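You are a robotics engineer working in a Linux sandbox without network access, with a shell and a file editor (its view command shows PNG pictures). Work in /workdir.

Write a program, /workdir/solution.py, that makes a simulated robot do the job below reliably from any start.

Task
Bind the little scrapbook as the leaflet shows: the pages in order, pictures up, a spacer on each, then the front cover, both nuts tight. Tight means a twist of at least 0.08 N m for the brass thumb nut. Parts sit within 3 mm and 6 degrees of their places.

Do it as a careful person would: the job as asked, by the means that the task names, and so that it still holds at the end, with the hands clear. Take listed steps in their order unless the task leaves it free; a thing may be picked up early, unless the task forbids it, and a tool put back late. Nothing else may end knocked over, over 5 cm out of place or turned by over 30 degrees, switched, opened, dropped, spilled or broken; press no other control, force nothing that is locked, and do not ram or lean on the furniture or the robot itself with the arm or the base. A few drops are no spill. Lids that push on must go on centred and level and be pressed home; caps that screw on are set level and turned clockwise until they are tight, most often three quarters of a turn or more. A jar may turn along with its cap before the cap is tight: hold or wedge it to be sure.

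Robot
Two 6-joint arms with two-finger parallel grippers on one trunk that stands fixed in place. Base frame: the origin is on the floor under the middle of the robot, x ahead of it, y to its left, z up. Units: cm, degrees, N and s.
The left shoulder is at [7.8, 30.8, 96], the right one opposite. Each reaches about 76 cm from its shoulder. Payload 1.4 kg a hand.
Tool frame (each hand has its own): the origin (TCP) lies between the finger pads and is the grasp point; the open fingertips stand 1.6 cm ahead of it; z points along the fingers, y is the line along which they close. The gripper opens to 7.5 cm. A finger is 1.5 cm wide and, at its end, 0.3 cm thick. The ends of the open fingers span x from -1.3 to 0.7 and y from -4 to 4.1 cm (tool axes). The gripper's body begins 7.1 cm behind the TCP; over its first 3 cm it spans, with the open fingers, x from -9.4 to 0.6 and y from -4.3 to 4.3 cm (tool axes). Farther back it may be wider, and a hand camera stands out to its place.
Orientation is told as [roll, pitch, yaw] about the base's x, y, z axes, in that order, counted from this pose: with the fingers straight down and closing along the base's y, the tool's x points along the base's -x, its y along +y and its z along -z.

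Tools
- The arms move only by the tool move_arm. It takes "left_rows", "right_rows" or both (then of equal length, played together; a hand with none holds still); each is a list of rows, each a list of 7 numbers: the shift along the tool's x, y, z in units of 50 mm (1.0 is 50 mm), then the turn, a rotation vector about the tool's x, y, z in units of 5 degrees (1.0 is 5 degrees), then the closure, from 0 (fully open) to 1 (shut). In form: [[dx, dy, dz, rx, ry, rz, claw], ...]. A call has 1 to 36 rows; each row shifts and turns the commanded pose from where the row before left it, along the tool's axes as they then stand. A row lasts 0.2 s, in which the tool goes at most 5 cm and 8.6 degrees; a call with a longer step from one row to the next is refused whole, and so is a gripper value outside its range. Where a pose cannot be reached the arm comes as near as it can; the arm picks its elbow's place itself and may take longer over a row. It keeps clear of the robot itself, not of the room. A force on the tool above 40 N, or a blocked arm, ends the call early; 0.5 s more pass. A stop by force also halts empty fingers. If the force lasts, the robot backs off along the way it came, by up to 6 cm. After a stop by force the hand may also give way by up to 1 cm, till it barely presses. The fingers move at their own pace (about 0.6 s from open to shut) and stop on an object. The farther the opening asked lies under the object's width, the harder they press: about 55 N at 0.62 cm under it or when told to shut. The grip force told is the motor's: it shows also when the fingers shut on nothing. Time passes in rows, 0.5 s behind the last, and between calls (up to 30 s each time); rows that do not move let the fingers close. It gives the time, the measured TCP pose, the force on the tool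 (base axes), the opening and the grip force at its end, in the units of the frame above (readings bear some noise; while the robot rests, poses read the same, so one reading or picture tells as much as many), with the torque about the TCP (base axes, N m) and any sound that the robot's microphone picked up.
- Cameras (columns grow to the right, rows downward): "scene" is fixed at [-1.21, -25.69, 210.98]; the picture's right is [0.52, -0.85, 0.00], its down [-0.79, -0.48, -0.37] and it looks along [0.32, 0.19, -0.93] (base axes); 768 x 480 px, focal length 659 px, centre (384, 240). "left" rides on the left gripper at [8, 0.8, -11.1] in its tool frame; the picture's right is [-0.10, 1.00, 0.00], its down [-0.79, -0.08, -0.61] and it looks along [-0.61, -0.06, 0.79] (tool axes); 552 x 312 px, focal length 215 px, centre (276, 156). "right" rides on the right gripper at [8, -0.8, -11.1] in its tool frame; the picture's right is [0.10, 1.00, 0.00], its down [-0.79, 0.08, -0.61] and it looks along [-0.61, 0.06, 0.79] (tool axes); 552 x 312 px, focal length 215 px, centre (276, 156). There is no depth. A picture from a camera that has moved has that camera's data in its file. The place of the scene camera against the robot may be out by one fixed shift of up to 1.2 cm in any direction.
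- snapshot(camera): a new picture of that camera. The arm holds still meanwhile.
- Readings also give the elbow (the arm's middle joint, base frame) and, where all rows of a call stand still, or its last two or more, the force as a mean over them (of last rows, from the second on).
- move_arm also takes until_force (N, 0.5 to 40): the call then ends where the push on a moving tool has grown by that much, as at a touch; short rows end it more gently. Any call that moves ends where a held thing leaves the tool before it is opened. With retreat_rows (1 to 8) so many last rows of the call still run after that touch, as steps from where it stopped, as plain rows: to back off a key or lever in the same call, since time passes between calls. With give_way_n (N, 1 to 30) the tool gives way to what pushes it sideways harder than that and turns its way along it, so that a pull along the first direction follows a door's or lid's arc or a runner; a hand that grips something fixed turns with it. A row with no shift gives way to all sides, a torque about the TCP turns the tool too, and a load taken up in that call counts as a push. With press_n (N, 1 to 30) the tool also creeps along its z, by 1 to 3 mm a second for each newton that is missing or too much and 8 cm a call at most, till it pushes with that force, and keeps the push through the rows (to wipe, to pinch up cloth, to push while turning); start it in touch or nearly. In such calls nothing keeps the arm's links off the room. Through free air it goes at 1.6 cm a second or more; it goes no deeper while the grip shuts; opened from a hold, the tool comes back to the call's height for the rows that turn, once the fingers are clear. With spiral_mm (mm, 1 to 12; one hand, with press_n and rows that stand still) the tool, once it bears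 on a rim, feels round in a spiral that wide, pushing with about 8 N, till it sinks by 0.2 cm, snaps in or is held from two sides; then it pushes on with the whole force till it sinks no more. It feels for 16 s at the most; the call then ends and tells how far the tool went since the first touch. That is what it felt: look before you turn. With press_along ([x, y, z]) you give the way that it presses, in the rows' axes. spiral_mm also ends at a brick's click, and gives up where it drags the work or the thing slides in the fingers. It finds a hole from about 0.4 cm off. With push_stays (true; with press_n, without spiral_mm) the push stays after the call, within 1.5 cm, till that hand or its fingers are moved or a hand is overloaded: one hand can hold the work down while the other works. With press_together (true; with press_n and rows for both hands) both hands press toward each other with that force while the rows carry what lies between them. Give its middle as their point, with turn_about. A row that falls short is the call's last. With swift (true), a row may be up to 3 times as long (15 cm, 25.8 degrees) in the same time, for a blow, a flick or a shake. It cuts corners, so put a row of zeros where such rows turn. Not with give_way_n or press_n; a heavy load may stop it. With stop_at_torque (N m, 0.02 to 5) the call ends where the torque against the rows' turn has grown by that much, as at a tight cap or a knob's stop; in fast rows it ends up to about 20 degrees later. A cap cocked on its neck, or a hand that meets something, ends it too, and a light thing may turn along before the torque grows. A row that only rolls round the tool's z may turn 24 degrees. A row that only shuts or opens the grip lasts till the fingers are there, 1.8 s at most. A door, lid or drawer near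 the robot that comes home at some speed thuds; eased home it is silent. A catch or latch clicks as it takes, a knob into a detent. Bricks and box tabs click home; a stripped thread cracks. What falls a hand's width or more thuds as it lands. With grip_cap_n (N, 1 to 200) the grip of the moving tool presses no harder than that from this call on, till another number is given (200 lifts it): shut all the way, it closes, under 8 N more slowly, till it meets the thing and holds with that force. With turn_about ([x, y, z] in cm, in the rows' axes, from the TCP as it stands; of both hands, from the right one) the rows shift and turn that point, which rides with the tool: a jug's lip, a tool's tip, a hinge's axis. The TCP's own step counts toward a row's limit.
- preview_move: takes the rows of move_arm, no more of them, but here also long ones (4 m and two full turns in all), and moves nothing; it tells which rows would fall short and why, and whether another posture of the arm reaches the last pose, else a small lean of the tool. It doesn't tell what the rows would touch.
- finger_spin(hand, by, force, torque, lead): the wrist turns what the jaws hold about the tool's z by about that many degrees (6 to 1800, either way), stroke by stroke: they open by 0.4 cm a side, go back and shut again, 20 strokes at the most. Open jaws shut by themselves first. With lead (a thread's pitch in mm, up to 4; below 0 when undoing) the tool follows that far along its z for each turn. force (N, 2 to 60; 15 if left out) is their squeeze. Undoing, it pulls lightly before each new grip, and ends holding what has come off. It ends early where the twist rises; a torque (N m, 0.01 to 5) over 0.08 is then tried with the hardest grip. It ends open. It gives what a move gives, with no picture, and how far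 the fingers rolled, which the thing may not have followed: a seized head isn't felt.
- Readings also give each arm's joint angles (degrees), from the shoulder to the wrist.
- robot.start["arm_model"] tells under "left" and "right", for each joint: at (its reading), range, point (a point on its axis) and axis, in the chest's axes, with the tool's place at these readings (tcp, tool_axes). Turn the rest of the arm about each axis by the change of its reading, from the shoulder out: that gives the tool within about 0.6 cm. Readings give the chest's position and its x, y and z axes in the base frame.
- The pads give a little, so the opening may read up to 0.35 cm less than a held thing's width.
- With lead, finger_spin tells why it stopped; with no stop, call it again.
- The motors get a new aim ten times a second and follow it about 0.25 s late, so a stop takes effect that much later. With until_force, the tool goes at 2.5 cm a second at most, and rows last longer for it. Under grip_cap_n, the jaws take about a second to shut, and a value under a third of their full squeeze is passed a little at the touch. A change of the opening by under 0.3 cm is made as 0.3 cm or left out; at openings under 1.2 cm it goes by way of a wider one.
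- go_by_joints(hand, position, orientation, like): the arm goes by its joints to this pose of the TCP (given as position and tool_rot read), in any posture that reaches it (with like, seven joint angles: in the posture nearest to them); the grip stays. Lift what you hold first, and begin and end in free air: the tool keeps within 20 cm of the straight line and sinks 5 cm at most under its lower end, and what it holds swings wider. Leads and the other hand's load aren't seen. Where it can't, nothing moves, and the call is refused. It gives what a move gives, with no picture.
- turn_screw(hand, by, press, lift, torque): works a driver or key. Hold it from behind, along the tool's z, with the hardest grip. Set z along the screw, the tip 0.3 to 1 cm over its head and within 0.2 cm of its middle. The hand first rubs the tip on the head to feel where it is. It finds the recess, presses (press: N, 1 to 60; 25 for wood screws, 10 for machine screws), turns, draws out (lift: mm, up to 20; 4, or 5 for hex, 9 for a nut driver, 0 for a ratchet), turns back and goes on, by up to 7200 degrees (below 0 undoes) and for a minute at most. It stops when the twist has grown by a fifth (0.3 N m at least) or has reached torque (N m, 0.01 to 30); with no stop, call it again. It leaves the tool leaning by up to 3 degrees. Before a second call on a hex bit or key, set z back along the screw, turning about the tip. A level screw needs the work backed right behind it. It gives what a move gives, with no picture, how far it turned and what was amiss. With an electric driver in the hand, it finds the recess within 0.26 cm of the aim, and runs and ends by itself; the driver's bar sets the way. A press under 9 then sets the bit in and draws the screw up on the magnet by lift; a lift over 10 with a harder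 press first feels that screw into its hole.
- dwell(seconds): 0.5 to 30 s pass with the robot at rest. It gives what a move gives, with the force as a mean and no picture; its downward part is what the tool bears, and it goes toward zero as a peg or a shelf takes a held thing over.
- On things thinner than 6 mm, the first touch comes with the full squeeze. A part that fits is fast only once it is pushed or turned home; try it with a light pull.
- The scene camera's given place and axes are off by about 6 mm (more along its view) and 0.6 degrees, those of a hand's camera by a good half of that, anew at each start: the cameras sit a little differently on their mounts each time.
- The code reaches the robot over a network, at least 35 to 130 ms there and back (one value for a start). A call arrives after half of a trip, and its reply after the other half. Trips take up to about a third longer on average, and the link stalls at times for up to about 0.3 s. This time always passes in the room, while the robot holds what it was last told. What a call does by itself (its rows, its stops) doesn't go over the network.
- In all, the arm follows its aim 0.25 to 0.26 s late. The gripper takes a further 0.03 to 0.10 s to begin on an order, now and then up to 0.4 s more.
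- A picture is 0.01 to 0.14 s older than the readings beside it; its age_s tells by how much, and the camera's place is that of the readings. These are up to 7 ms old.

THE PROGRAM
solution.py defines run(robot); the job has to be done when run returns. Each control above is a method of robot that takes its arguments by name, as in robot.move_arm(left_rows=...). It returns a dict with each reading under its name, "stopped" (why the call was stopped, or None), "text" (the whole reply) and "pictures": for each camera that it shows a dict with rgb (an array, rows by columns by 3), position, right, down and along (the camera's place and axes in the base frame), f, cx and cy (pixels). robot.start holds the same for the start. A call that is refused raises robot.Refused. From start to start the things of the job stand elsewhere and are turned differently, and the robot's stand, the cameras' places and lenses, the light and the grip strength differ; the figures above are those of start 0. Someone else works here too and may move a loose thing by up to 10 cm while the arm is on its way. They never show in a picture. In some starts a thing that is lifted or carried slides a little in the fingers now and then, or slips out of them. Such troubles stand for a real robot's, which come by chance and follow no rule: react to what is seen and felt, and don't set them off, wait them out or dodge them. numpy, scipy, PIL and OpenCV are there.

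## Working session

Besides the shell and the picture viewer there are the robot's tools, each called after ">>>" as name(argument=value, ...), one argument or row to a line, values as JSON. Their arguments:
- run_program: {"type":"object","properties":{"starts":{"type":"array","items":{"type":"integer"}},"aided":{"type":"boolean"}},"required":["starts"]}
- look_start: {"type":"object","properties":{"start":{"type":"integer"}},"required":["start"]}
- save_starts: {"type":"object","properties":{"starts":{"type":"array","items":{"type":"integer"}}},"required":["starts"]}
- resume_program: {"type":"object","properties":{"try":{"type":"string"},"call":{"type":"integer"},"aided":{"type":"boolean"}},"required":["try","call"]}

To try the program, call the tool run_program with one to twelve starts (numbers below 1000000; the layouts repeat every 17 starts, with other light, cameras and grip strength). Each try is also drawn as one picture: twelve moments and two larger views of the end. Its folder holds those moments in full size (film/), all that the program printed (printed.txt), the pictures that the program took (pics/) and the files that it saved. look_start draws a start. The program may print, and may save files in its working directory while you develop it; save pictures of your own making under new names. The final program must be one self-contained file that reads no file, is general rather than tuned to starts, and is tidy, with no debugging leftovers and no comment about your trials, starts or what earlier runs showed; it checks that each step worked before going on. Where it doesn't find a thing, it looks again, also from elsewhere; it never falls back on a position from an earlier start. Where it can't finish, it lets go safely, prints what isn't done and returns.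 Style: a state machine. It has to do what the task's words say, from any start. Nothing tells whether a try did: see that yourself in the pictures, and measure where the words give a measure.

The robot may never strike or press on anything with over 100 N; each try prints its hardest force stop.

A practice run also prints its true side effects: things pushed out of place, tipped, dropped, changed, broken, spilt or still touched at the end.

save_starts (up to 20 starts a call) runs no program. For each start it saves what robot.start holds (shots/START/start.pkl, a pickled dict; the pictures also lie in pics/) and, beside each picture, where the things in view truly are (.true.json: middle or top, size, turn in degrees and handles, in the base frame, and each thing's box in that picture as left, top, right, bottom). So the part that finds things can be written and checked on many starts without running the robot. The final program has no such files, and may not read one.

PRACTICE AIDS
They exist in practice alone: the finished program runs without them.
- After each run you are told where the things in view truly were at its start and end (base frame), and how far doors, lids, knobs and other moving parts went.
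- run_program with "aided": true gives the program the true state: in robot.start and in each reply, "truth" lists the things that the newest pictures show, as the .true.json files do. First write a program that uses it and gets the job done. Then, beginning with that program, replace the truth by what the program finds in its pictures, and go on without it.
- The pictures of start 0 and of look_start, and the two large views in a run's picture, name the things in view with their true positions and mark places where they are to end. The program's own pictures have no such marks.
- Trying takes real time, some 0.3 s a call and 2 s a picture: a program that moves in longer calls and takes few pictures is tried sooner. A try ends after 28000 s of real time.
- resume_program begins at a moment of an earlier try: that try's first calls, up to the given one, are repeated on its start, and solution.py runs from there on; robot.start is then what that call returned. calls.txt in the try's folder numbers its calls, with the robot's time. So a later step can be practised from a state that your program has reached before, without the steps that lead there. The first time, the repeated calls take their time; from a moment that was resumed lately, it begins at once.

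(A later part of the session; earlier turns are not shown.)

```bash
cd /workdir && cat src/d_vision.py src/e_arm.py
```

```text
# ---------------------------------------------------------------- pictures

def told_pose(picture):
    axes = np.c_[picture['right'], picture['down'], picture['along']]
    return pose(Rotation.from_matrix(axes).as_matrix(), picture['position'])


class View:
    """A picture, the frame of its camera, and the gain that takes the models' colours to its own."""

    def __init__(self, picture, camera):
        self.rgb, self.camera, self.gain = picture['rgb'].astype(np.float32), camera, np.ones(3)
        self.focus, self.centre = picture['f'], np.array([picture['cx'], picture['cy']]) - 0.5
        self.size = np.array(self.rgb.shape[1::-1])
        self.follow()

    def follow(self):
        self.pose = self.camera.pose
        self.eye = self.pose[:3, 3]

    def grid(self, step):
        return np.stack(np.meshgrid(*(np.arange(step // 2, size, step) for size in self.size)), -1).reshape(-1, 2)

    def rays(self, pixels):
        return np.c_[(pixels - self.centre) / self.focus, np.ones(len(pixels))] @ self.pose[:3, :3].T

    def project(self, points, camera=None):
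        seen = apply(inv(self.pose if camera is None else camera), points)
        return self.centre + self.focus * seen[..., :2] / np.maximum(seen[..., 2:], 1e-3), seen[..., 2]

    def inside(self, pixels):
        return ((pixels > 4) & (pixels < self.size - 5)).all(-1)

    def sample(self, pixels):
        pixels = pixels.astype(np.float32)
        return cv2.remap(self.rgb, pixels[..., 0], pixels[..., 1], cv2.INTER_CUBIC, borderMode=cv2.BORDER_REPLICATE)

    def cast(self, bodies, pixels):
        """What the models show at the pixels: depth, colour and the index of the body."""
        rays = self.rays(pixels.reshape(-1, 2))
        depth, colour, owner = np.full(len(rays), np.inf), np.full(rays.shape, np.nan), np.full(len(rays), -1)
        for index, body in enumerate(bodies):
            into = inv(body.pose)
            origin, local = apply(into, self.eye), rays @ into[:3, :3].T
            near, far, _ = body.shape.bounds.span(origin, local)
            close = np.flatnonzero((near < far) & (far > 0))
            for solid in body.shape.solids if len(close) else ():
                hit, reach, paint = solid.cast(origin, local[close])
                front = reach < depth[close[hit]]
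                hit = close[hit[front]]
                depth[hit], colour[hit], owner[hit] = reach[front], paint[front], index
        return depth, colour, owner

    def balance(self, bodies):
        """Sets the gain from where the models expect the board, or else from all known colours."""
        pixels = self.grid(8)
        expected, seen = self.cast(bodies, pixels)[1], self.rgb[pixels[:, 1], pixels[:, 0]]
        board = (expected == COLOURS['board']).all(1)
        use = board if board.sum() > 60 else np.isfinite(expected).all(1)
        if use.any():
            self.gain = np.median(seen[use] / expected[use], axis=0)

    def rates(self, points, normals, about):
        """How the points move along their normals, in pixels, as their body is nudged about a point."""
        seen = apply(inv(self.pose), points)
        shift = np.c_[normals, -(normals * seen[:, :2]).sum(1) / seen[:, 2]] @ self.pose[:3, :3].T
        shift *= self.focus / seen[:, 2:]
        return np.c_[shift, np.cross(points - about, shift)]


class Edges:
    """Edge points of one body, and the pixels at which a picture shows them."""

    def __init__(self, body, local, normals, found, trust):
        self.body, self.local, self.normals, self.found, self.trust = body, local, normals, found, trust

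    def misses(self, view):
        return ((self.found - view.project(apply(self.body.pose, self.local))[0]) * self.normals).sum(1)

    def match(self, view):
        """The share of the edge points that the picture shows where the model has them."""
        return np.mean((self.trust > 0.25) & (np.abs(self.misses(view)) < 1.0))

    def equations(self, view, tolerance):
        """Robust normal equations for the belief's numbers, damped by what a model can be trusted to."""
        place = self.body.pose
        misses, rates = self.misses(view), view.rates(apply(place, self.local), self.normals, place[:3, 3])
        weighted = rates.T * (self.trust / (1 + (misses / tolerance) ** 2) ** 2 / max(0.5, tolerance / 2) ** 2)
        damping = np.linalg.inv(np.eye(6) + weighted @ rates * spread(0.015, 0.1) ** 2)
        motion = self.body.frame.motion(place[:3, 3]) - view.camera.motion(place[:3, 3])
        return motion.T @ damping @ weighted @ rates @ motion, motion.T @ damping @ weighted @ misses


def visible_edges(view, bodies, wanted):
    """The edge points of the wanted bodies that nothing hides: body index, place on it, pixel, normal, depth."""
    groups = []
    for body in wanted:
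        place = body.pose
        edges = body.shape.edges(apply(inv(place), view.eye))
        pixels, depth = view.project(apply(place, edges[:, :3]))
        along = unit(view.project(apply(place, edges[:, :3] + 0.01 * edges[:, 3:]))[0] - pixels)
        groups.append((np.full(len(edges), bodies.index(body)), edges[:, :3], pixels, along @ [[0, 1], [-1, 0]], depth))
    who, local, pixels, normals, depth = map(np.concatenate, zip(*groups))
    shown = (depth > 2) & view.inside(pixels)
    shown[shown] = view.cast(bodies, pixels[shown])[0] > depth[shown] - 0.12
    return who[shown], local[shown], pixels[shown], normals[shown], depth[shown]


ACROSS = np.arange(-3.75, 4, 0.5)
RUNS, EVEN_LIGHT = 5, 0.0006


def expected_runs(view, bodies, covers, who, pixels, normals, distance):
    """The runs of one colour that the models show across each edge point, and how far they can be relied on.

    Three more runs, a red, a green and a blue one, stand for a background whose colour is not known.
    """
    depth, colour, owner = (array.reshape(len(who), len(ACROSS), *array.shape[1:]) for array in
                            view.cast(bodies + covers, pixels[:, None] + ACROSS[:, None] * normals[:, None]))
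    own, middle = owner == who[:, None], len(ACROSS) // 2
    free = np.isnan(colour).any(2) | ((owner >= len(bodies)) & ~own)
    hidden = free & ~own & (depth < distance[:, None] - 0.6)
    colour = np.where(free[..., None], 0, colour * view.gain)
    steps = np.abs(np.diff(colour, axis=1)).sum(2)
    run = np.cumsum(np.pad(steps > 0, ((0, 0), (1, 0))), axis=1)
    breaks = hidden[:, 1:] | hidden[:, :-1] | ((steps > 0) & ~own[:, 1:] & ~own[:, :-1])
    cuts = np.cumsum(np.pad(breaks, ((0, 0), (1, 0))), axis=1)
    run += RUNS // 2 - run[:, [middle]] + 1
    sure = (cuts == cuts[:, [middle]]) & (run >= 0) & (run < RUNS) & ~hidden
    window = np.clip(1 - 3 * gaussian_filter1d(1.0 - sure, 1.5, axis=1), 0, 1)
    usable = (steps[:, middle - 1] > 15 * view.gain.mean()) & (window[:, middle - 1:middle + 1].min(1) > 0.6)
    window *= np.exp(-0.5 * (ACROSS / np.where(free, 1.8, 2.6)) ** 2)
    runs = ((run[:, None] == np.arange(RUNS)[:, None]) & sure[:, None])[..., None] * colour[:, None]
    runs = np.concatenate([runs, 100.0 * (free & sure)[:, None, :, None] * np.eye(3)[:, None]], axis=1)
    return gaussian_filter1d(runs, 1.5, axis=2, mode='nearest'), window, usable & own[:, middle - 1:middle + 1].any(1)


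def measure_edges(view, bodies, covers, wanted, reach):
    """Slides the models' colours along each edge's normal, up to reach pixels, to where they fit best.

    Each run of colour takes its own brightness, as shadows fall unevenly; on brass, brightness is left out.
    """
    who, local, pixels, normals, depth = visible_edges(view, bodies + covers, wanted)
    if not len(who):
        return []
    runs, window, usable = expected_runs(view, bodies, covers, who, pixels, normals, depth)
    if not usable.any():
        return []
    who, local, pixels, normals, runs, window = (array[usable] for array in (who, local, pixels, normals, runs, window))
    shifts = np.arange(-2 * reach, 2 * reach + 1) / 2
    spots = pixels[:, None] + np.arange(ACROSS[0] - reach, ACROSS[-1] + reach + 0.1, 0.5)[:, None] * normals[:, None]
    sideways = (normals @ [[0, 1], [-1, 0]])[:, None]
    seen = gaussian_filter1d(sum(view.sample(spots + k * sideways) for k in (-0.9, 0, 0.9)) / 3, 0.7, axis=1)
    seen = np.lib.stride_tricks.sliding_window_view(seen, len(ACROSS), axis=1).swapaxes(2, 3)
    glare = np.array([body.shape.shiny * unit(body.shape.colour * view.gain) if body.shape.shiny else 0 * Z
                      for body in bodies + covers])[who, None, None]
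    share = (window / window.sum(1, keepdims=True))[:, None, :, None]

    def prepared(profiles):
        profiles = profiles - glare * (profiles * glare).sum(3, keepdims=True)
        level = (profiles * share).sum(2, keepdims=True)
        return ((profiles - 0.75 * level) * np.sqrt(share)).reshape(*profiles.shape[:2], -1), (level ** 2).sum((2, 3))

    (runs, brightness), (seen, level) = prepared(runs), prepared(seen)
    present = (brightness > 1) & (np.arange(RUNS + 3) < RUNS)
    link = np.diff(np.eye(RUNS + 3), axis=0) * (present[:, 1:] & present[:, :-1])[..., None]
    stiffness = EVEN_LIGHT * (np.sqrt(brightness) * present).sum(1)[:, None, None] ** 2 * link.swapaxes(1, 2) @ link
    stiffness += 1e-3 * np.eye(RUNS + 3)
    overlap, power = seen @ runs.swapaxes(1, 2), (seen ** 2).sum(2)
    left = power - ((overlap @ np.linalg.inv(runs @ runs.swapaxes(1, 2) + stiffness)) * overlap).sum(2)
    contrast = np.maximum(power - 0.25 ** 2 * level, 0)
    likeness = (contrast - left) / (contrast + 6 * view.gain.mean() ** 2)
    each, best = np.arange(len(who)), np.clip((likeness - 0.15 * (shifts / reach) ** 2).argmax(1), 1, len(shifts) - 2)
    before, peak, after = (likeness[each, best + k] for k in (-1, 0, 1))
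    shift = shifts[best] + 0.5 * np.clip(0.5 * (before - after) / np.minimum(before - 2 * peak + after, -1e-6), -1, 1)
    found, trust = pixels + shift[:, None] * normals, np.clip((peak - 0.4) / 0.4, 0, 1)
    groups = [(body, who == (bodies + covers).index(body)) for body in wanted]
    return [Edges(body, local[mine], normals[mine], found[mine], trust[mine]) for body, mine in groups if mine.sum() >= 8]


def colour_features(rgb):
    logs = np.log(np.maximum(rgb, 0) + 4)
    return np.stack([logs[..., 0] - logs[..., 1], logs[..., 2] - logs[..., 1], logs.mean(-1)], -1)


def colour_pattern(shape, gap, size):
    """Seen from above about its middle: where a shape has its own colour, and a rim where it has not."""
    offsets = (np.arange(size) - size // 2) * gap
    points = shape.middle + np.stack(np.meshgrid(offsets, offsets, [0]), -1).reshape(-1, 3)
    eye, depth, colour = shape.middle + 1000 * Z, np.full(len(points), np.inf), np.zeros(points.shape)
    for solid in shape.solids:
        hit, reach, paint = solid.cast(eye, points - eye)
        front = reach < depth[hit]
        depth[hit[front]], colour[hit[front]] = reach[front], paint[front]
    own = (colour == shape.colour).all(1).reshape(size, size).astype(np.float32)
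    near = cv2.dilate(own, cv2.getStructuringElement(cv2.MORPH_ELLIPSE, (2 * round(0.9 / gap) + 1,) * 2))
    return own, (near - own) * np.isfinite(colour).all(1).reshape(size, size).astype(np.float32)


def colour_guesses(view, shape, plane, zone, hidden, count):
    """Places in a zone of a level plane at which the picture has the shape's colour pattern, best first.

    Each is given as the poses that it may mean: a long shape may lie either way round.
    """
    gap = 0.2 if shape.round else 0.25
    xs, ys = np.arange(*zone[:2], gap), np.arange(*zone[2:], gap)
    pixels, depth = view.project(apply(plane, np.stack(np.meshgrid(xs, ys, [0]), -1)[:, :, 0]))
    free = view.inside(pixels) & (depth > 2) & (depth < 70)
    free[free] = ~hidden(pixels[free])
    unlike = colour_features(view.sample(pixels) / view.gain) - colour_features(shape.colour)
    unlike /= (0.2, 0.4, 0.7) if shape.round else (0.13, 0.15, 0.4)
    alike, free = (np.exp(-0.5 * (unlike ** 2).sum(2)) * free).astype(np.float32), free.astype(np.float32)
    size = 2 * round((np.linalg.norm((shape.high - shape.low)[:2]) / 2 + 1) / gap) + 1
    pattern, best, angles = colour_pattern(shape, gap, size), np.zeros(free.shape), np.zeros(free.shape)
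    for angle in [0] if shape.round else range(0, 360, 10):
        spin, shares = cv2.getRotationMatrix2D((size // 2, size // 2), -angle, 1), []
        for mask in pattern:
            mask = cv2.warpAffine(mask, spin, (size, size)) / mask.sum()
            total, shown = (cv2.filter2D(image, -1, mask, borderType=cv2.BORDER_CONSTANT) for image in (alike, free))
            shares.append(total / np.maximum(shown, 0.7))
        score = shares[0] - shares[1]
        angles[score > best] = angle
        best = np.maximum(best, score)
    guesses = []
    while len(guesses) < count and best.max() > 0.2:
        row, column = np.unravel_index(best.argmax(), best.shape)
        guesses.append([plane @ pose(turn(Z, angles[row, column] + half), (xs[column], ys[row], 0))
                        @ pose(at=-shape.middle * (1, 1, 0)) for half in ((0, 180) if shape.middle[1] < -1 else (0,))])
        cv2.circle(best, (int(column), int(row)), round(1.6 / gap), 0, -1)
    return guesses


# ---------------------------------------------------------------- arms
# Joints here: swing, shoulder, elbow, wrist pitch, wrist side, roll.

SHOULDERS = dict(left=np.array([6.0, 30.0, 96.0]), right=np.array([6.0, -30.0, 96.0]))
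SHOULDER_OUT, UPPER_ARM, FOREARM, STRAIGHT_ELBOW, WRIST_LINK = 2.0, 26.4, 25.224, 13.76, 7.4
WRIST_TO_TCP = np.array([4.4, 0, 16.6])
JOINT_LOW, JOINT_HIGH = np.array([-110, -40, 18, -90, -85, -120]), np.array([110, 110, 150, 90, 85, 120])
FRICTION = np.array([0.25, 1.0, 0.7, 0.9, 0.5, 0.5])
LEAST_STROKE = np.array([1.2, 2.8, 2.5, 2.5, 1.8, 1.8])
SLACK = spread(0.22, 0.35)
ROW_UNITS = spread(5, 5)
OPEN = 7.5


def tool_at(shoulder, joints):
    swing, upper, elbow, wrist, side, roll = joints
    pitch = 180 - upper - elbow - wrist
    links, angles = [UPPER_ARM, FOREARM, WRIST_LINK], np.radians([upper, upper + elbow - STRAIGHT_ELBOW, 180 - pitch])
    plane = turn(Z, swing)
    rot = plane @ turn(Y, -pitch) @ turn(X, side) @ turn(Z, roll) @ FINGERS_DOWN
    return pose(rot, shoulder + plane @ (SHOULDER_OUT + links @ np.sin(angles), 0, links @ np.cos(angles))
                + rot @ WRIST_TO_TCP)


def joints_at(shoulder, tool):
    """The joint angles for a pose of the tool. Beyond reach, the elbow's angle falls below straight."""
    wrist = tool[:3, 3] - tool[:3, :3] @ WRIST_TO_TCP - shoulder
    swing = np.degrees(np.arctan2(wrist[1], wrist[0]))
    rot = turn(Z, -swing) @ tool[:3, :3] @ FINGERS_DOWN
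    pitch, side, roll = np.arctan2(-rot[0, 2], rot[2, 2]), np.arcsin(-rot[1, 2]), np.arctan2(rot[1, 0], rot[1, 1])
    out = np.hypot(*wrist[:2]) - SHOULDER_OUT - WRIST_LINK * np.sin(pitch)
    up = wrist[2] + WRIST_LINK * np.cos(pitch)
    cosine = (out ** 2 + up ** 2 - UPPER_ARM ** 2 - FOREARM ** 2) / (2 * UPPER_ARM * FOREARM)
    bend = np.arccos(max(cosine, -1)) if cosine < 1 else 1 - cosine
    upper = np.arctan2(out, up) - np.arctan2(FOREARM * np.sin(bend), UPPER_ARM + FOREARM * np.cos(bend))
    upper, bend, pitch, side, roll = np.degrees([upper, bend, pitch, side, roll])
    elbow = bend + STRAIGHT_ELBOW
    return np.array([swing, upper, elbow, 180 - pitch - upper - elbow, side, roll])


def joint_room(joints):
    """The degrees that the joints have to spare. For the stretched arm, each cm to spare counts as four."""
    return min((joints - JOINT_LOW).min(), (JOINT_HIGH - joints).min(), 26 * np.radians(joints[2] - STRAIGHT_ELBOW) ** 2)


class Setback(Exception):
    """A step did not work."""


class Arm:
    """One arm. As a frame it is where the tool truly is: the readings plus their estimated errors."""

    def __init__(self, robot, belief, name):
        self.robot, self.belief, self.name, self.shoulder = robot, belief, name, SHOULDERS[name]
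        self.offsets, self.slack = belief.add([1.0, 1.5, 2.0, 3.0, 3.0, 3.0]), belief.add(SLACK)
        self.joints = self.aim = self.command = self.reply = None
        self.droop, self.opening, self.fingers_found = np.zeros(6), OPEN, False
        self.take_reply(robot.start)
        mount = inv(tool_at(self.shoulder, self.joints)) @ told_pose(robot.start['pictures'][name])
        self.camera = Frame(belief, self, mount, spread(0.2, 0.35))
        self.fingers = [Body('finger', finger_shape(side), self) for side in (-1, 1)]
        self.palm = Body('palm', palm_shape(), self)

    @property
    def pose(self):
        return self.pose_for(self.joints)

    def pose_for(self, joints):
        return nudge(tool_at(self.shoulder, joints + self.belief.mean[self.offsets]), self.belief.mean[self.slack])

    def joints_for(self, tool):
        return joints_at(self.shoulder, nudge(tool, -self.belief.mean[self.slack])) - self.belief.mean[self.offsets]

    def room(self, tool):
        """How many degrees the joints have to spare at a pose; below zero it is out of reach."""
        return min(joint_room(self.joints_for(tool)), joint_room(joints_at(self.shoulder, tool)))

    def motion(self, point):
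        here, rows = self.pose, np.zeros((6, len(self.belief.mean)))
        rows[:, self.slack] = np.eye(6)
        for index, step in enumerate(np.eye(6) * 0.01):
            change = (self.pose_for(self.joints + step) - here) / 0.01
            spin = change[:3, :3] @ here[:3, :3].T
            rows[:, self.offsets.start + index] = *change[:3, 3], spin[2, 1], spin[0, 2], spin[1, 0]
        return carried_to(point - here[:3, 3]) @ rows

    @property
    def width(self):
        return self.reply[self.name + '_width']

    def covers(self):
        """The bodies of the hand, as they stand now."""
        for side, finger in zip((-1, 1), self.fingers):
            finger.offset = pose(at=side * self.width / 2 * Y)
        return [*self.fingers, self.palm]

    def take_reading(self, tool):
        if self.joints is not None:
            change = change_between(tool_at(self.shoulder, self.joints), tool)
            moved = np.linalg.norm(change * (1, 1, 1, 20, 20, 20))
            self.belief.fade(self.slack, np.exp(-moved / 40 - min(moved, 0.3) / 4), SLACK)
        self.joints = joints_at(self.shoulder, tool)

    def take_reply(self, reply):
        self.reply = reply
        rot = Rotation.from_euler('xyz', reply[self.name + '_tool_rot'], degrees=True).as_matrix()
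        self.take_reading(pose(rot @ FINGERS_DOWN, reply[self.name + '_position']))

    def photograph(self):
        picture = self.robot.snapshot(camera=self.name)['pictures'][self.name]
        self.take_reading(told_pose(picture) @ inv(self.camera.anchor))
        return View(picture, self.camera)

    def reset_aim(self, lift=0.0):
        """Gives the arm an absolute aim where it stands, so that the rows' starting point is known."""
        self.aim = self.joints - lift * np.array([0, 1.3, 0, 0, 0, 0])
        self.command = tool = tool_at(self.shoulder, self.aim)
        angles = Rotation.from_matrix(tool[:3, :3] @ FINGERS_DOWN).as_euler('xyz', degrees=True)
        try:
            self.take_reply(self.robot.go_by_joints(hand=self.name, position=tool[:3, 3].tolist(), orientation=angles.tolist(),
                                                    like=list(self.reply[self.name + '_joint angles'])))
        except self.robot.Refused:
            self.aim, self.command = self.joints, tool_at(self.shoulder, self.joints)

    def play(self, aims, openings=None, **options):
        """Moves through joint aims, a row for each, or more rows where a step is too long for one."""
        rows = []
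        for aim, self.opening in zip(aims, openings or [self.opening] * len(aims)):
            change = change_between(self.command, tool_at(self.shoulder, aim))
            count = int(max(np.linalg.norm(change[:3]) / 4, np.degrees(np.linalg.norm(change[3:])) / 7.5)) + 1
            for share in np.arange(1, count + 1) / count:
                step = change_between(np.eye(4), inv(self.command) @ tool_at(self.shoulder, self.aim + share * (aim - self.aim)))
                row = np.round(step / ROW_UNITS, 3)
                self.command = self.command @ nudge(np.eye(4), row * ROW_UNITS)
                rows.append([*row.tolist(), float(1 - self.opening / OPEN)])
            self.aim = aim
        for first in range(0, len(rows), 36):
            self.take_reply(self.robot.move_arm(**{self.name + '_rows': rows[first:first + 36]}, **options))
            if self.reply['stopped'] or 'out of reach' in self.reply['text']:
                self.reset_aim(lift=1.0)
                raise Setback(f"the {self.name} arm stopped: {self.reply['stopped'] or 'out of reach'}")

    def set_opening(self, opening, force=None):
        self.play([self.aim], [opening], **({'grip_cap_n': force} if force else {}))

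    def within_reach(self, tool):
        """The pose, drawn toward the shoulder as far as the elbow needs it."""
        inward = unit((self.shoulder - tool[:3, 3]) * (1, 1, 0))
        while min(self.joints_for(tool)[2], joints_at(self.shoulder, tool)[2]) < JOINT_LOW[2] + 4:
            tool = pose(at=0.2 * inward) @ tool
        return tool

    def route(self, start, end, step):
        """Joint angles along a straight way of the TCP."""
        first, last = self.joints_for(start), self.joints_for(end)
        change = change_between(start, end)
        count = int(max(np.linalg.norm(change[:3]) / step, np.abs(last - first)[5] / 7)) + 1
        return [self.joints_for(self.within_reach(pose(self.pose_for(first + share * (last - first))[:3, :3],
                                                       start[:3, 3] + share * change[:3])))
                for share in np.arange(1, count + 1) / count]

    def travel(self, tool, height, opening=None):
        """Goes to a pose, with the TCP no lower than height between the way up and the way down."""
        here = self.pose
        up, over = (self.within_reach(raised(end, max(0, height - end[2, 3]))) for end in (here, tool))
        route = self.route(here, up, 1.5) + self.route(up, over, 3.0) + self.route(over, tool, 1.5)
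        self.play([joints + self.droop for joints in route], opening and [opening] * len(route))

    def approach(self, tool):
        """Backs off and comes down on a pose, always in the same way, so that the joints' friction repeats."""
        if self.room(tool) < -1:
            raise Setback(f'a pose is beyond the {self.name} arm')
        goal = self.joints_for(tool)
        stroke = goal - self.joints_for(self.within_reach(raised(tool, 2.0)))
        way = np.where(stroke < -0.05, -1, 1)
        stroke = way * np.maximum(np.abs(stroke), LEAST_STROKE)
        aim = goal + self.droop + way * FRICTION
        self.play([aim - share * stroke for share in (0.5, 1, 1, 0.8, 0.6, 0.4, 0.2, 0)])
        self.droop = np.clip(self.droop + 0.6 * (goal - self.joints), -2, 2)

    def shift(self, motion, rows=3, **options):
        """Adds a small motion, told in base axes as a change of the tool's pose, to the present aim."""
        here = self.pose
        start = self.joints_for(here)
        self.play([self.aim + self.joints_for(nudge(here, share * motion)) - start
                   for share in np.arange(1, rows + 1) / rows], **options)
```

```bash
cd /workdir && cat src/f_scene.py src/g_plan.py
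```

```text
# ---------------------------------------------------------------- scene

PAGES = ('blue', 'yellow', 'green', 'pink')
GOOD_MATCH, SURE_MATCH = 0.62, 0.75


class Part(Body):
    """A loose thing. Its frame rides with the board, a hand or the book, and with nothing while it is not found."""

    def __init__(self, name, shape, belief):
        super().__init__(name, shape, Frame(belief))
        self.match, self.level_known, self.bound = None, False, False

    @property
    def known(self):
        return self.frame.parent is not None

    @property
    def seen(self):
        return self.known and self.match is not None and self.match > GOOD_MATCH

    def loosen(self, shift, degrees):
        """Allows for a motion of the part: between the pads of a hand, on what it lies on, or freely."""
        if isinstance(self.frame.parent, Arm):
            shares = (1, 0.1, 1), (0.15, 1, 0.15)
        else:
            shares = ((1, 1, 0), (0, 0, 1)) if self.level_known else (1, 1)
        self.frame.loosen(np.multiply(shift, shares[0]), np.multiply(degrees, shares[1]) * (0.2 if self.shape.round else 1))

    def forget(self):
        self.frame.parent, self.level_known, self.bound = None, False, False


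class Scene:
    """What is known of the arms and the things, and how pictures add to it."""

    def __init__(self, robot):
        self.belief, self.matches = Belief(), {}
        self.arms = [Arm(robot, self.belief, name) for name in ('left', 'right')]
        self.board, self.board_known = Frame(self.belief), False
        self.book = Frame(self.belief, self.board, deviations=spread((0.04, 0.04, 0.01), (0.1, 0.1, 0.4)))
        self.fixture = [Body('board', board_shape(), self.board), Body('cradle', cradle_shape(), self.board),
                        Body('back', back_shape(), self.book), Body('posts', posts_shape(), self.book)]
        shapes = [(name + ' page', page_shape(COLOURS[name])) for name in PAGES]
        shapes += [('front cover', front_shape())] + [('spacer', spacer_shape())] * 4 + [('nut', nut_shape())] * 2
        self.parts = [Part(name, shape, self.belief) for name, shape in shapes]

    @property
    def bodies(self):
        return self.fixture + [part for part in self.parts if part.known]

    @property
    def covers(self):
        return [body for arm in self.arms for body in arm.covers()]

    def in_book(self, body):
        return inv(self.book.pose) @ body.pose

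    def doubt(self, view, body):
        """By how many pixels a body may lie off in a view."""
        point = body.pose[:3, 3]
        motion = body.frame.motion(point) - view.camera.motion(point)
        return np.sqrt(np.trace(motion[:3] @ self.belief.cov @ motion[:3].T) / 2) * view.focus / np.linalg.norm(point - view.eye)

    def fit(self, view, wanted, reach, prior):
        """Moves the belief's mean to fit the wanted bodies' edges. Gives their matches and the new covariance."""
        belief = self.belief
        while True:
            view.follow()
            edges = measure_edges(view, self.bodies, self.covers, wanted, reach)
            if not edges:
                return {}, belief.cov
            for tolerance in np.maximum(0.5, 0.6 * reach * 0.6 ** np.arange(4)):
                information, pull = map(sum, zip(*(group.equations(view, tolerance) for group in edges)))
                system = np.eye(len(prior)) + belief.cov @ information
                belief.mean = belief.mean + np.linalg.solve(system, belief.cov @ pull + prior - belief.mean)
                view.follow()
            if reach <= 2:
                cov = np.linalg.solve(system, belief.cov)
                return {group.body: group.match(view) for group in edges}, (cov + cov.T) / 2
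            reach = max(2, round(reach / 2.2))

    def draws(self, count):
        return np.random.default_rng(0).multivariate_normal(self.belief.mean, self.belief.cov, count, method='eigh')

    def coarse_starts(self, view, count):
        """The likely values of the belief under which the models' colours fall best on the picture's."""
        pixels = view.grid(6)
        depth, colour, owner = view.cast(self.bodies + self.covers, pixels)
        use = np.isfinite(colour).all(1) & (owner < len(self.bodies))
        if not use.any():
            return []
        points = view.eye + depth[use, None] * view.rays(pixels[use])
        _, kind, sizes = np.unique(colour[use], axis=0, return_inverse=True, return_counts=True)
        weights, expected = 1 / np.sqrt(sizes[kind.ravel()]), colour_features(colour[use])
        features = colour_features(cv2.blur(view.rgb, (3, 3)) / view.gain)
        draws, scores = self.draws(800), []
        for motion in (draws - self.belief.mean) @ (view.camera.motion(view.eye) - self.board.motion(view.eye)).T:
            spots = view.project(points, nudge(view.pose, motion))[0]
            column, row = np.clip(spots.round(), 0, view.size - 1).astype(int).T
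            scores.append(weights @ np.exp(-0.5 * (((features[row, column] - expected) / (0.13, 0.15, 0.4)) ** 2).sum(1)))
        return draws[np.argsort(scores)[::-1][:count]]

    def best_fit(self, view, wanted, reach, starts):
        """Fits the wanted bodies from one start after the other, till they match: score, matches and state."""
        belief, prior = self.belief, self.belief.mean.copy()
        best = 0, {}, belief.state
        for belief.mean in starts:
            matches, cov = self.fit(view, wanted, reach, prior)
            if matches and np.mean([*matches.values()]) > best[0]:
                best = np.mean([*matches.values()]), matches, (belief.mean, cov)
            if best[0] > SURE_MATCH:
                break
        belief.mean = prior
        view.follow()
        return best

    def register(self, view, tries=5):
        """Fits all that is known to a view, and learns from the bodies that match. Tells whether it fitted."""
        belief, prior = self.belief, self.belief.mean.copy()
        view.follow()
        view.balance(self.bodies + self.covers)
        reach = int(np.clip(2.5 * self.doubt(view, self.fixture[0]), 3, 12))
        best = self.best_fit(view, self.bodies, reach, [prior])
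        if best[0] < SURE_MATCH and tries:
            best = max(best, self.best_fit(view, self.bodies, 7, self.coarse_starts(view, tries)), key=lambda fit: fit[0])
        score, self.matches, (mean, cov) = best
        if score > 0.45:
            belief.mean = mean
            fitting = [body for body, match in self.matches.items() if body in self.fixture or match > GOOD_MATCH]
            belief.cov = self.fit(view, fitting, 2, prior)[1] if 0 < len(fitting) < len(self.matches) else cov
            view.balance(self.bodies + self.covers)
        else:
            self.matches = {}
        view.follow()
        for part in self.parts:
            part.match = self.matches.get(part)
        return bool(self.matches)

    def follow(self, view, part):
        """Looks round a part's place for a better fit, in case that it has slid or tipped."""
        for shift, degrees in ((0.25, 4), (0.6, 12)):
            if (part.match or 0) > SURE_MATCH:
                break
            before = self.belief.state
            part.loosen(shift, degrees)
            match, _, state = self.best_fit(view, [part], 6, [self.belief.mean, *self.draws(4)])
            if match > max(GOOD_MATCH, (part.match or 0) + 0.1):
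                self.belief.state, part.match = state, match
            else:
                self.belief.state = before
            view.follow()

    def look(self, arm, focus=None):
        """Takes a picture and learns from it, most of all about one part."""
        view = arm.photograph()
        self.book.loosen((0.01, 0.01, 0), (0, 0, 0.1))
        for part in self.parts:
            if not part.bound:
                part.loosen(*((0.02, 0.6) if part.frame.parent in self.arms else (0.01, 0.08)))
        if not self.register(view):
            raise Setback('a picture shows nothing that is known')
        if focus and focus.known:
            self.follow(view, focus)
        for part in self.parts:
            if part.seen and not part.level_known and part.frame.parent is self.board:
                self.set_level(part)
        return view

    def find_fingers(self, arm, view):
        """Learns from the open fingers' outline how the camera sits on the hand."""
        before = self.belief.state
        matches, cov = self.fit(view, arm.fingers + [self.fixture[0]], 6, before[0])
        arm.fingers_found = min(matches.get(finger, 0) for finger in arm.fingers) > GOOD_MATCH
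        self.belief.state = (self.belief.mean, cov) if arm.fingers_found else before
        view.follow()

    def set_level(self, part):
        """Takes in that a part lies flat on a rest, the board or the table, once that is plain."""
        place, height = part.frame.local, part.frame.slot.start + 2
        level = min(REST_LEVEL, BOARD_LEVEL, TABLE_LEVEL, key=lambda level: abs(level - place[2, 3]))
        if self.belief.cov[height, height] < 0.12 ** 2 and abs(level - place[2, 3]) < 0.2 and tilt(place) < 3:
            self.belief.tell(height, level - part.frame.anchor[2, 3], 0.02)
            for index in (height + 1, height + 2):
                self.belief.tell(index, 0, np.radians(0.3))
            part.level_known = True

    def hider(self, view, bodies):
        """A test for the pixels that the bodies or the hands take up."""
        pixels = np.stack(np.meshgrid(*(np.arange(1, size, 3) for size in view.size)), -1)
        taken = (view.cast(bodies + self.covers, pixels)[2] >= 0).reshape(pixels.shape[:2]).astype(np.uint8)
        taken = cv2.dilate(taken, np.ones((2, 2))) > 0
        return lambda pixels: taken[(pixels[:, 1] // 3).astype(int), (pixels[:, 0] // 3).astype(int)]

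    def find_board(self, view):
        """Looks for the back cover's white sheet on the green board."""
        features = colour_features(view.rgb)
        green = (features[..., :2] < 0.03).all(2) & (features[..., :2].sum(2) < -0.22)
        green &= view.rgb[..., 1] > np.percentile(view.rgb[..., 1], 20)
        if green.mean() < 0.04:
            return
        view.gain = np.median(view.rgb[green], axis=0) / COLOURS['board']
        before = self.belief.state
        plane = pose(at=(0, 0, BOOK_HEIGHT + BACK_TOP))
        for guess in sum(colour_guesses(view, self.fixture[2].shape, plane, (20, 80, -50, 50), self.hider(view, []), 3), []):
            self.board.put(None, raised(guess, -BACK_TOP), spread((2, 2, 0.1), (0, 0, 6)))
            if self.register(view, tries=0) and min(self.matches.get(body, 0) for body in self.fixture[:3]) > GOOD_MATCH:
                self.board_known = True
                return
            self.belief.state = before

    def search(self, view, name):
        """Looks in a view for the parts of a name whose place is not known."""
        missing = [part for part in self.parts if part.name == name and not part.known]
        if not missing:
            return
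        shape = missing[0].shape
        rise = 0.6 * shape.high[2]
        plane = raised(self.board.pose, rise + (BOARD_LEVEL if shape.round else REST_LEVEL - 0.2))
        zone, hidden = np.add(BOARD, (-12, 2, -14, 14)), self.hider(view, self.bodies[1:])
        for guesses in colour_guesses(view, shape, plane, zone, hidden, len(missing) + 2):
            if missing and self.try_places(view, missing[0], [raised(inv(self.board.pose) @ guess, -rise) for guess in guesses]):
                missing.pop(0)

    def try_places(self, view, part, places):
        """Fits a part from each of some places on the board and keeps the best, if it is good."""
        before, results = self.belief.state, []
        for place in places:
            part.frame.put(self.board, place, spread((0.8, 0.8, 0.6), (1, 1, 0) if part.shape.round else (4, 4, 8)))
            matches, cov = self.fit(view, [part], 5, self.belief.mean.copy())
            results.append((matches.get(part, 0) * (not self.overlaps(part)), place, (self.belief.mean, cov)))
            self.belief.state = before
        part.match, part.frame.anchor, state = max(results, key=lambda result: result[0])
        if part.match > SURE_MATCH:
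            self.belief.state = state
        else:
            part.forget()
        view.follow()
        return part.known

    def overlaps(self, part):
        return any(other is not part and other.known and other.name == part.name
                   and np.linalg.norm(other.middle - part.middle) < 1.2 for other in self.parts)


# ---------------------------------------------------------------- planning

PAD = np.array([(x, 0, z) for x in np.arange(-2.2, 0.71, 0.05) for z in np.arange(0, 1.69, 0.04)
                if z < 1.95 - x and z < 2.2 + 1.05 * x])
FINGER = np.array([(x, y * (0.3 + 0.16 * (1.68 - z)), z) for y in (0, 1) for z in (1.68, 1.25, 0.5, -0.3, -1.2, -2.4, -4.5)
                   for x in np.linspace(max(z - 2.18, -7), min(1.95 - z, 0.7), int(3.8 - z))])
BODY = np.array([(x, y, z) for y in (-1, 0, 1) for x, y, z in (
    (9.7, 2.2 * y, -9.8), (11.2, 2.2 * y, -11.8), (6.3, 2.2 * y, -12.4), (-9.4, 5 * y, -7.1), (-5, 5 * y, -7.1),
    (0.8, 6 * y, -7.1), (-8.5, 4 * y, -16), (0, 4 * y, -16))])
TRAVEL_HEIGHT = BOOK_HEIGHT + POST_TOP + 4.5
NUT_OPENING = 3.0


def hand_turn(side, lean):
    """Fingers down, turned by side about the upright, and leant so that the camera goes down."""
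    return turn(Z, side) @ turn(Y, -lean) @ FINGERS_DOWN


def grip_pose(side, lean, tip_level, touch_level, along=0.0):
    """The tool in a part's axes, with the fingertips at one level and the pads' middle on the part at another."""
    rot = hand_turn(side, lean)
    pad = PAD @ rot.T
    lift = tip_level - pad[:, 2].min()
    middle = pad[np.abs(pad[:, 2] + lift - touch_level) < 0.1].mean(0)
    return pose(rot, (-middle[0], along - middle[1], lift))


class Obstacles:
    """Boxes round what the hands must keep off: the things, the board, and the room beyond the board."""

    def __init__(self, scene, spare=None):
        boxes = [(body.pose, solid.corners) for body in scene.bodies if body is not spare for solid in body.shape.solids]
        boxes += [(scene.board.pose, np.array(corners)) for corners in (
            [(BOARD[1] + 1.5, -60, -5), (60, 60, 25)], [(-10, BOARD[3] + 13, -5), (60, 90, 12)])]
        self.into = np.array([inv(place) for place, _ in boxes])
        self.low, self.high = (np.array([pick(corners, axis=0) for _, corners in boxes]) for pick in (np.min, np.max))

    def distance(self, points):
        local = points @ self.into[:, :3, :3].swapaxes(1, 2) + self.into[:, None, :3, 3]
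        return np.maximum(self.low[:, None] - local, local - self.high[:, None]).max(2).min(0)

    def clear(self, tool, opening):
        """Whether the hand stays clear at a pose. Only the fingertips may come as near as a touch."""
        fingers = np.vstack([(FINGER + opening / 2 * Y) * (1, side, 1) for side in (-1, 1)])
        margins = np.r_[np.clip(0.3 * (1.0 - fingers[:, 2]), -0.03, 0.4), np.full(len(BODY), 0.8)]
        return (self.distance(apply(tool, np.vstack([fingers, BODY]))) > margins).all()

    def ease(self, arm, tools, opening=OPEN):
        """The least joint room over some poses; below zero if one of them can't be taken."""
        room = min(arm.room(tool) for tool in tools)
        return room if room < 0 or all(self.clear(tool, opening) for tool in tools) else -1


def strain(room, least=3):
    return np.inf if room < least else max(0, 12 - room) ** 2 / 12


def over_posts(height, pitch, roll):
    """A flat part's pose in the book's axes, its lower hole at a height, its far end raised by pitch."""
    return pose(turn(X, -pitch) @ turn(Y, roll), (0, 0, height + HOLES[1, 0] * abs(np.sin(np.radians(roll)))))


def plan_threading(scene, obstacles, arm, hold, seat, least=3):
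    """The cheapest way to carry a part, held as given, down the posts: cost, pitch, roll."""
    best = (np.inf, 0, 0)
    for pitch, roll in itertools.product((1, 4, 7), (0, -3, 3, -6, 6, -8, 8)):
        cost = (pitch / 4) ** 2 + (roll / 3) ** 2
        if cost < best[0]:
            tools = [scene.book.pose @ over_posts(height, pitch, roll) @ hold for height in (POST_TOP + 0.6, seat + 0.8)]
            best = min(best, (cost + strain(obstacles.ease(arm, tools), least), pitch, roll))
    return best


def plan_flat_grip(scene, part, seat):
    """The arm and grip (the tool in the part's axes) with which a flat part is best taken to the posts."""
    best, long, obstacles = (np.inf, None, None), part.shape.middle[1] < -1, Obstacles(scene, part)
    for arm, side, lean in itertools.product(scene.arms, (-90, 90), range(-28, 41, 4)):
        grip = grip_pose(side, lean, -0.42, part.shape.thickness / 2)
        tool = part.pose @ grip
        cost = ((lean - 8) / 10) ** 2 + (6 if long else 1) * (side > 0) + strain(obstacles.ease(arm, [tool, raised(tool, 1.5)]))
        for half in (0,) if long else (0, 180):
            if cost < best[0]:
                total = cost + plan_threading(scene, obstacles, arm, pose(turn(Z, half)) @ grip, seat)[0]
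                best = min(best, (total, arm, grip), key=lambda plan: plan[0])
    return best[1:]


def plan_view(scene, arm, target, distance):
    """A pose from which the arm's camera has a point in the clear part of its picture, or None."""
    toward, obstacles = target - arm.shoulder, Obstacles(scene)
    facing, best = np.degrees(np.arctan2(toward[1], toward[0])), (np.inf, None)
    for side, lean in itertools.product((0, -25, 25, -50, 50), (5, 15, 25, 35)):
        rot = hand_turn(facing + side, lean)
        tool = pose(rot, target - rot @ (arm.camera.anchor[:3, 3] + distance * unit(np.array([-0.36, 0, 0.93]))))
        room = obstacles.ease(arm, [tool]) if scene.board_known else arm.room(tool)
        best = min(best, (strain(room) + (side / 40) ** 2 + (lean / 20) ** 2, tool), key=lambda plan: plan[0])
    return best[1]


def nut_grip(side, lean):
    return grip_pose(side, lean, 0.2, 0.65)


def plan_stroke(scene, obstacles, arm, post, hold, least=3):
    """The headings, first and last, through which the arm can turn a nut clockwise on a post, or None."""
    sides = np.arange(170, -171, -10)
    tools = ([scene.book.pose @ pose(turn(Z, side), post + height * Z) @ hold for height in (POST_TOP + 0.5, POST_TOP - 0.7)]
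             for side in sides)
    free = [obstacles.ease(arm, pair, NUT_OPENING) >= least for pair in tools]
    runs = [[side for side, _ in run] for good, run in itertools.groupby(zip(sides, free), key=lambda pair: pair[1]) if good]
    run = max(runs, key=len, default=[])
    return (run[0], run[-1]) if len(run) > 3 else None
```

```bash
cd /workdir && cat src/h_job.py; ls dev runs; cat dev/ed.py dev/logs.py dev/crops.py dev/fw.py
```

```text
# ---------------------------------------------------------------- the job

ORDER = [name for colour in PAGES for name in (colour + ' page', 'spacer')] + ['front cover']
TABLE_SPOTS = ((47, 6), (47, -12), (38, 15), (56, 0), (38, -25))
BOARD_SPOTS = ((-3, 18), (-3, -14), (-3, -33))
MOST_SETBACKS = 12


def note(*words):
    pass


class Job:
    """The state machine: each state does one step, checks it and names the next state."""

    def __init__(self, robot):
        self.robot, self.scene = robot, Scene(robot)
        self.todo, self.stack_top, self.setbacks = list(ORDER), BACK_TOP, 0
        self.part = self.arm = self.grip = self.course = None
        self.state = self.start

    def run(self):
        while self.state:
            note('STATE', self.state.__name__, self.part and self.part.name)
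            try:
                self.state = self.state()
            except Setback as setback:
                note('SETBACK', setback)
                self.setbacks += 1
                self.state = self.recover if self.setbacks <= MOST_SETBACKS else None

    # ---- helpers

    def park(self, arm):
        side = np.sign(arm.shoulder[1])
        arm.travel(pose(hand_turn(0, 10), (30, 37 * side, 94)), TRAVEL_HEIGHT + 3)

    def use(self, arm):
        if self.arm not in (None, arm):
            self.park(self.arm)
        self.arm = arm

    def look(self):
        """Looks with the working hand, and tells whether the part at hand is seen."""
        self.scene.look(self.arm, self.part)
        return self.part.seen

    def scan(self, spot, distance=32):
        """Looks at a spot with the nearer hand, for all that is not found yet."""
        scene = self.scene
        for arm in sorted(scene.arms, key=lambda arm: np.linalg.norm(spot - arm.shoulder)):
            tool = plan_view(scene, arm, spot, distance)
            if tool is not None:
                break
        else:
            return
        self.use(arm)
        arm.travel(tool, TRAVEL_HEIGHT)
        if scene.board_known:
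            view = scene.look(arm)
        else:
            view = arm.photograph()
            scene.find_board(view)
        if scene.board_known:
            if not arm.fingers_found:
                scene.find_fingers(arm, view)
            for name in dict.fromkeys(part.name for part in scene.parts):
                scene.search(view, name)
        note('scan', arm.fingers_found, [part.name for part in scene.parts if not part.known])

    def hole_offsets(self):
        """Where the holes of the part at hand are, told from the feet of the posts."""
        holes = apply(self.scene.in_book(self.part), HOLES)
        return holes[np.argsort(holes[:, 0])] - HOLES

    # ---- states

    def start(self):
        for arm in self.scene.arms:
            arm.reset_aim()
            self.park(arm)
        return self.survey

    def survey(self):
        for spot in TABLE_SPOTS:
            if not self.scene.board_known:
                self.scan(np.array([*spot, BOOK_HEIGHT]))
        if not self.scene.board_known:
            raise Setback('the book is not found')
        for spot in BOARD_SPOTS:
            self.scan(apply(self.scene.board.pose, (*spot, 0)))
        return self.choose

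    def choose(self):
        if not self.todo:
            return None
        parts = [part for part in self.scene.parts if part.name == self.todo[0] and part.known and not part.bound]
        if not parts:
            self.setbacks += 1
            return self.survey if self.setbacks <= MOST_SETBACKS else None
        self.part = min(parts, key=lambda part: np.linalg.norm(part.frame.local[:2, 3]))
        arm, self.grip = plan_flat_grip(self.scene, self.part, self.stack_top)
        if arm is None:
            raise Setback('no grip is in reach')
        self.use(arm)
        return self.pick

    def pick(self):
        scene, arm, part = self.scene, self.arm, self.part
        arm.travel(arm.within_reach(raised(part.pose @ self.grip, 4)), TRAVEL_HEIGHT, OPEN)
        arm.reset_aim()
        view = scene.look(arm, part)
        if not part.seen:
            note('not there', part.match)
            part.forget()
            scene.search(view, part.name)
            raise Setback(f'the {part.name} is not where it was')
        for _ in range(5):
            arm.approach(raised(part.pose @ self.grip, 1.3))
            if not self.look():
                raise Setback(f'the {part.name} is not seen')
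            miss = change_between(arm.pose, raised(part.pose @ self.grip, 1.3))
            note('hover', miss[:3], part.match, arm.droop)
            if np.linalg.norm(miss[:3]) < 0.22:
                break
        for _ in range(3):
            arm.shift(change_between(arm.pose, part.pose @ self.grip)[2] * np.eye(6)[2], 4)
            self.look()
            miss = change_between(arm.pose, part.pose @ self.grip)
            note('down', miss[:3], part.match)
            if miss[2] > -0.17:
                break
        if not part.seen or np.linalg.norm(miss[:3]) > 0.45:
            raise Setback(f'the hand missed the {part.name}')
        arm.set_opening(0, 14)
        part.frame.loosen((0.15, 0.04, 0.02), (0.5, 0.5, 2))
        self.look()
        note('shut', arm.width, arm.reply[arm.name + '_finger_force'], part.frame.local, part.match)
        if abs(arm.width - 2 * part.shape.high[0]) > 0.4:
            raise Setback(f'the fingers did not close on the {part.name}')
        part.frame.hand_to(arm)
        part.level_known = False
        arm.shift(np.r_[0, 0, 2.6, 0, 0, 0], 4)
        self.look()
        note('lifted', arm.width, inv(part.frame.local) @ inv(self.grip), part.match)
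        return self.carry

    def tool_for(self, height):
        pitch, roll, half = self.course
        return self.scene.book.pose @ over_posts(height, pitch, roll) @ pose(turn(Z, half)) @ inv(self.part.frame.local)

    def plan_course(self):
        hold, obstacles = inv(self.part.frame.local), Obstacles(self.scene, self.part)
        cost, *self.course = min(
            (*plan_threading(self.scene, obstacles, self.arm, pose(turn(Z, half)) @ hold, self.stack_top, 0), half)
            for half in ((0, 180) if self.part.name == 'spacer' else (0,)))
        note('course', cost, self.course)
        if cost == np.inf:
            raise Setback('the posts are out of reach with this grip')

    def carry(self):
        self.plan_course()
        self.arm.travel(self.arm.within_reach(self.tool_for(POST_TOP + 2)), TRAVEL_HEIGHT)
        self.arm.reset_aim()
        if not self.look():
            raise Setback(f'the {self.part.name} is not seen in the hand')
        note('above', self.hole_offsets(), self.part.match)
        self.plan_course()
        return self.thread

    def thread(self):
        arm = self.arm
        for attempt in range(12):
            arm.approach(self.tool_for(POST_TOP + 0.35))
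            if not self.look():
                raise Setback(f'the {self.part.name} is not seen in the hand')
            holes = self.hole_offsets()
            note('align', holes, self.part.match, arm.droop)
            if np.hypot(*holes[:, :2].T).max() > 0.08 + 0.01 * attempt or not 0.03 < holes[:, 2].min() - POST_TOP < 0.6:
                continue
            arm.shift(np.r_[0, 0, POST_TOP - 0.8 - holes[:, 2].mean(), 0, 0, 0], 4)
            self.part.loosen(0.03, 2)
            self.look()
            holes = self.hole_offsets()
            note('entered', holes, self.part.match, arm.reply[arm.name + '_contact_force'])
            if holes[:, 2].max() < POST_TOP - 0.15 and np.hypot(*holes[:, :2].T).max() < 0.25:
                return self.lower
        raise Setback(f'the {self.part.name} does not go on the posts')

    def lower(self):
        scene, arm, part = self.scene, self.arm, self.part
        for _ in range(2):
            gap = self.hole_offsets()[:, 2].min() - self.stack_top - 0.55
            if gap < 0.35:
                break
            arm.shift(np.r_[0, 0, -gap, 0, 0, 0], 5)
            part.loosen(0.03, 2)
            self.look()
            note('lower', self.hole_offsets(), part.match, arm.reply[arm.name + '_contact_force'])
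        arm.set_opening(OPEN)
        part.frame.put(scene.book, pose(turn(Z, self.course[2]), (0, 0, self.stack_top)), spread((0.05, 0.05, 0.08), 1))
        arm.shift(np.r_[0, 0, 2.6, 0, 0, 0], 4)
        return self.check_seat

    def check_seat(self):
        part = self.part
        self.look()
        holes = self.hole_offsets()
        note('released', part.frame.local, part.match)
        if not part.seen or np.abs(holes - self.stack_top * Z).max() > 0.22 or tilt(part.frame.local) > 4:
            raise Setback(f'the {part.name} does not lie on the stack')
        part.frame.put(self.scene.book, pose(turn(Z, heading(part.frame.local)), (*part.frame.local[:2, 3], self.stack_top)),
                       spread(0.03, (0.3, 0.3, 0.6)))
        part.bound = True
        self.stack_top += part.shape.thickness
        self.todo.pop(0)
        self.setbacks = 0
        return self.choose

    def recover(self):
        return None


def run(robot):
    Job(robot).run()
dev:
all.py
build.sh
crops.py
ed.py
fw.py
h1.py
kin.py
lib0.py
lib1.py
logs.py
poses005.pkl
reach.py
replay.py
sheet.py
t1.py
t10.py
t11.py
t12.py
t13.py
t14.py
t15.py
t16.py
t17.py
t18.py
t19.py
t2.py
t3.py
t4.py
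t5.py
t6.py
t7.py
t8.py
t9.py
track.py
vis0.py
wrap.py
x.py

runs:
002_start4
004_start2
005_start12
006_start19
006_start2
007_start19
007_start2
008_start2
009_start2
010_start2
011_start2
012_start12
012_start2
013_start12
013_start8
014_start12
014_start2
015_start12
016_start12
017_start12
def sub(path, a, b, count=1):
    path='/workdir/src/'+path if '/' not in path else path
    s=open(path).read()
    assert a in s, (path, a)
    open(path,'w').write(s.replace(a,b,count))
def between(path, a, b, new):
    path='/workdir/src/'+path if '/' not in path else path
    s=open(path).read(); i=s.index(a); j=s.index(b,i+1) if b else len(s)
    open(path,'w').write(s[:i]+new+s[j:])
import pickle,cv2
def load_log(run_dir):
    log=pickle.load(open(f'{run_dir}/log.pkl','rb'))
    for e in log:
        for p in ((e['res'] or {}).get('pictures') or {}).values():
            if p['rgb'].ndim<3: p['rgb']=cv2.imdecode(p['rgb'],1)
    return log
"""crops.py RUN calls box scale cols [gain]"""
import sys,numpy as np
exec(open('/workdir/dev/logs.py').read())
d='/workdir/runs/'+sys.argv[1];L=load_log(d);base=int(open(d+'/notes.txt').readline().split()[0]) if False else None
src=open(d+'/solution.py').read();base=int(src.split('RESUME = (')[1].split(',')[1].split(')')[0]) if 'RESUME = (' in src else 0
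box=eval(sys.argv[3]);S=float(sys.argv[4]);cols=int(sys.argv[5]);g=float(sys.argv[6]) if len(sys.argv)>6 else 1.3;ims=[]
for c in eval(sys.argv[2]):
    if L[c-base]['name']!='snapshot': continue
    im=list(L[c-base]['res']['pictures'].values())[0]['rgb'][box[1]:box[3],box[0]:box[2],::-1]
    im=cv2.resize(np.clip(im*g,0,255).astype('uint8'),None,fx=S,fy=S,interpolation=cv2.INTER_CUBIC);cv2.putText(im,str(c),(5,20),0,.6,(0,255,255),2);ims.append(im)
while len(ims)%cols: ims.append(ims[0]*0)
cv2.imwrite('/workdir/v/a.png',np.vstack([np.hstack(ims[i:i+cols]) for i in range(0,len(ims),cols)]))
import glob,pickle,time,sys,os
src=''.join(open(f).read() for f in sorted(glob.glob('/workdir/src/*.py')))
exec(compile(src,'/workdir/dev/all.py','exec'))
open('/workdir/dev/all.py','w').write(src)
np.set_printoptions(precision=2,suppress=True,linewidth=170)
def draw(scene,view,S=2,box=None,wanted=None,gain=None):
    g=gain or 1.3/view.gain.mean()
    im=cv2.resize(np.clip(view.rgb[:,:,::-1]*g,0,255).astype('uint8'),None,fx=S,fy=S,interpolation=cv2.INTER_CUBIC)
    view.follow()
    for e in measure_edges(view,scene.bodies,scene.covers,wanted or scene.bodies,2):
        uv=view.project(apply(e.body.pose,e.local))[0]
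        for u,w,r in zip(uv,e.trust,e.misses(view)):
            cv2.circle(im,tuple(np.round(((u+.5)*S-.5)*8).astype(int)),8 if S<4 else 12,(255,0,0) if w<.25 else (0,255,0) if abs(r)<.5 else (0,0,255),-1,cv2.LINE_AA,3)
    return im if box is None else im[box[1]*S:box[3]*S,box[0]*S:box[2]*S]
def sheet(ims,out,cols=2):
    ims=list(ims)
    while len(ims)%cols: ims.append(ims[0]*0)
    cv2.imwrite(out,np.vstack([np.hstack(ims[i:i+cols]) for i in range(0,len(ims),cols)]))
def rel(T): return np.r_[T[:3,3],np.degrees(Rotation.from_matrix(T[:3,:3]).as_rotvec())]
def palette(scene,view,acc):
    pix=np.stack(np.meshgrid(*(np.arange(s) for s in view.size)),-1)
    B=scene.bodies+scene.covers
    d,c,o=view.cast(B,pix);c=np.nan_to_num(c,nan=-1).reshape(*pix.shape[:2],3);o=o.reshape(pix.shape[:2])
    key=o*1e7+c@[1,256,65536.]/100
    for k in np.unique(key):
        m=cv2.erode((key==k).astype('uint8'),np.ones((3,3)))>0
        if m.sum()<12 or c[m][0][0]<0: continue
        acc.setdefault((B[o[m][0]].name,tuple(c[m][0].round().astype(int).tolist())),[]).append(np.median(view.rgb[m],0)/view.gain)
def show_palette(acc):
    for k,v in sorted(acc.items()):
        v=np.array(v);f=colour_features(v);print(k,len(v),np.median(v,0).round(),'sd',f.std(0),'range',np.exp(f[:,2].min()-np.median(f[:,2])).round(2),np.exp(f[:,2].max()-np.median(f[:,2])).round(2))
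```

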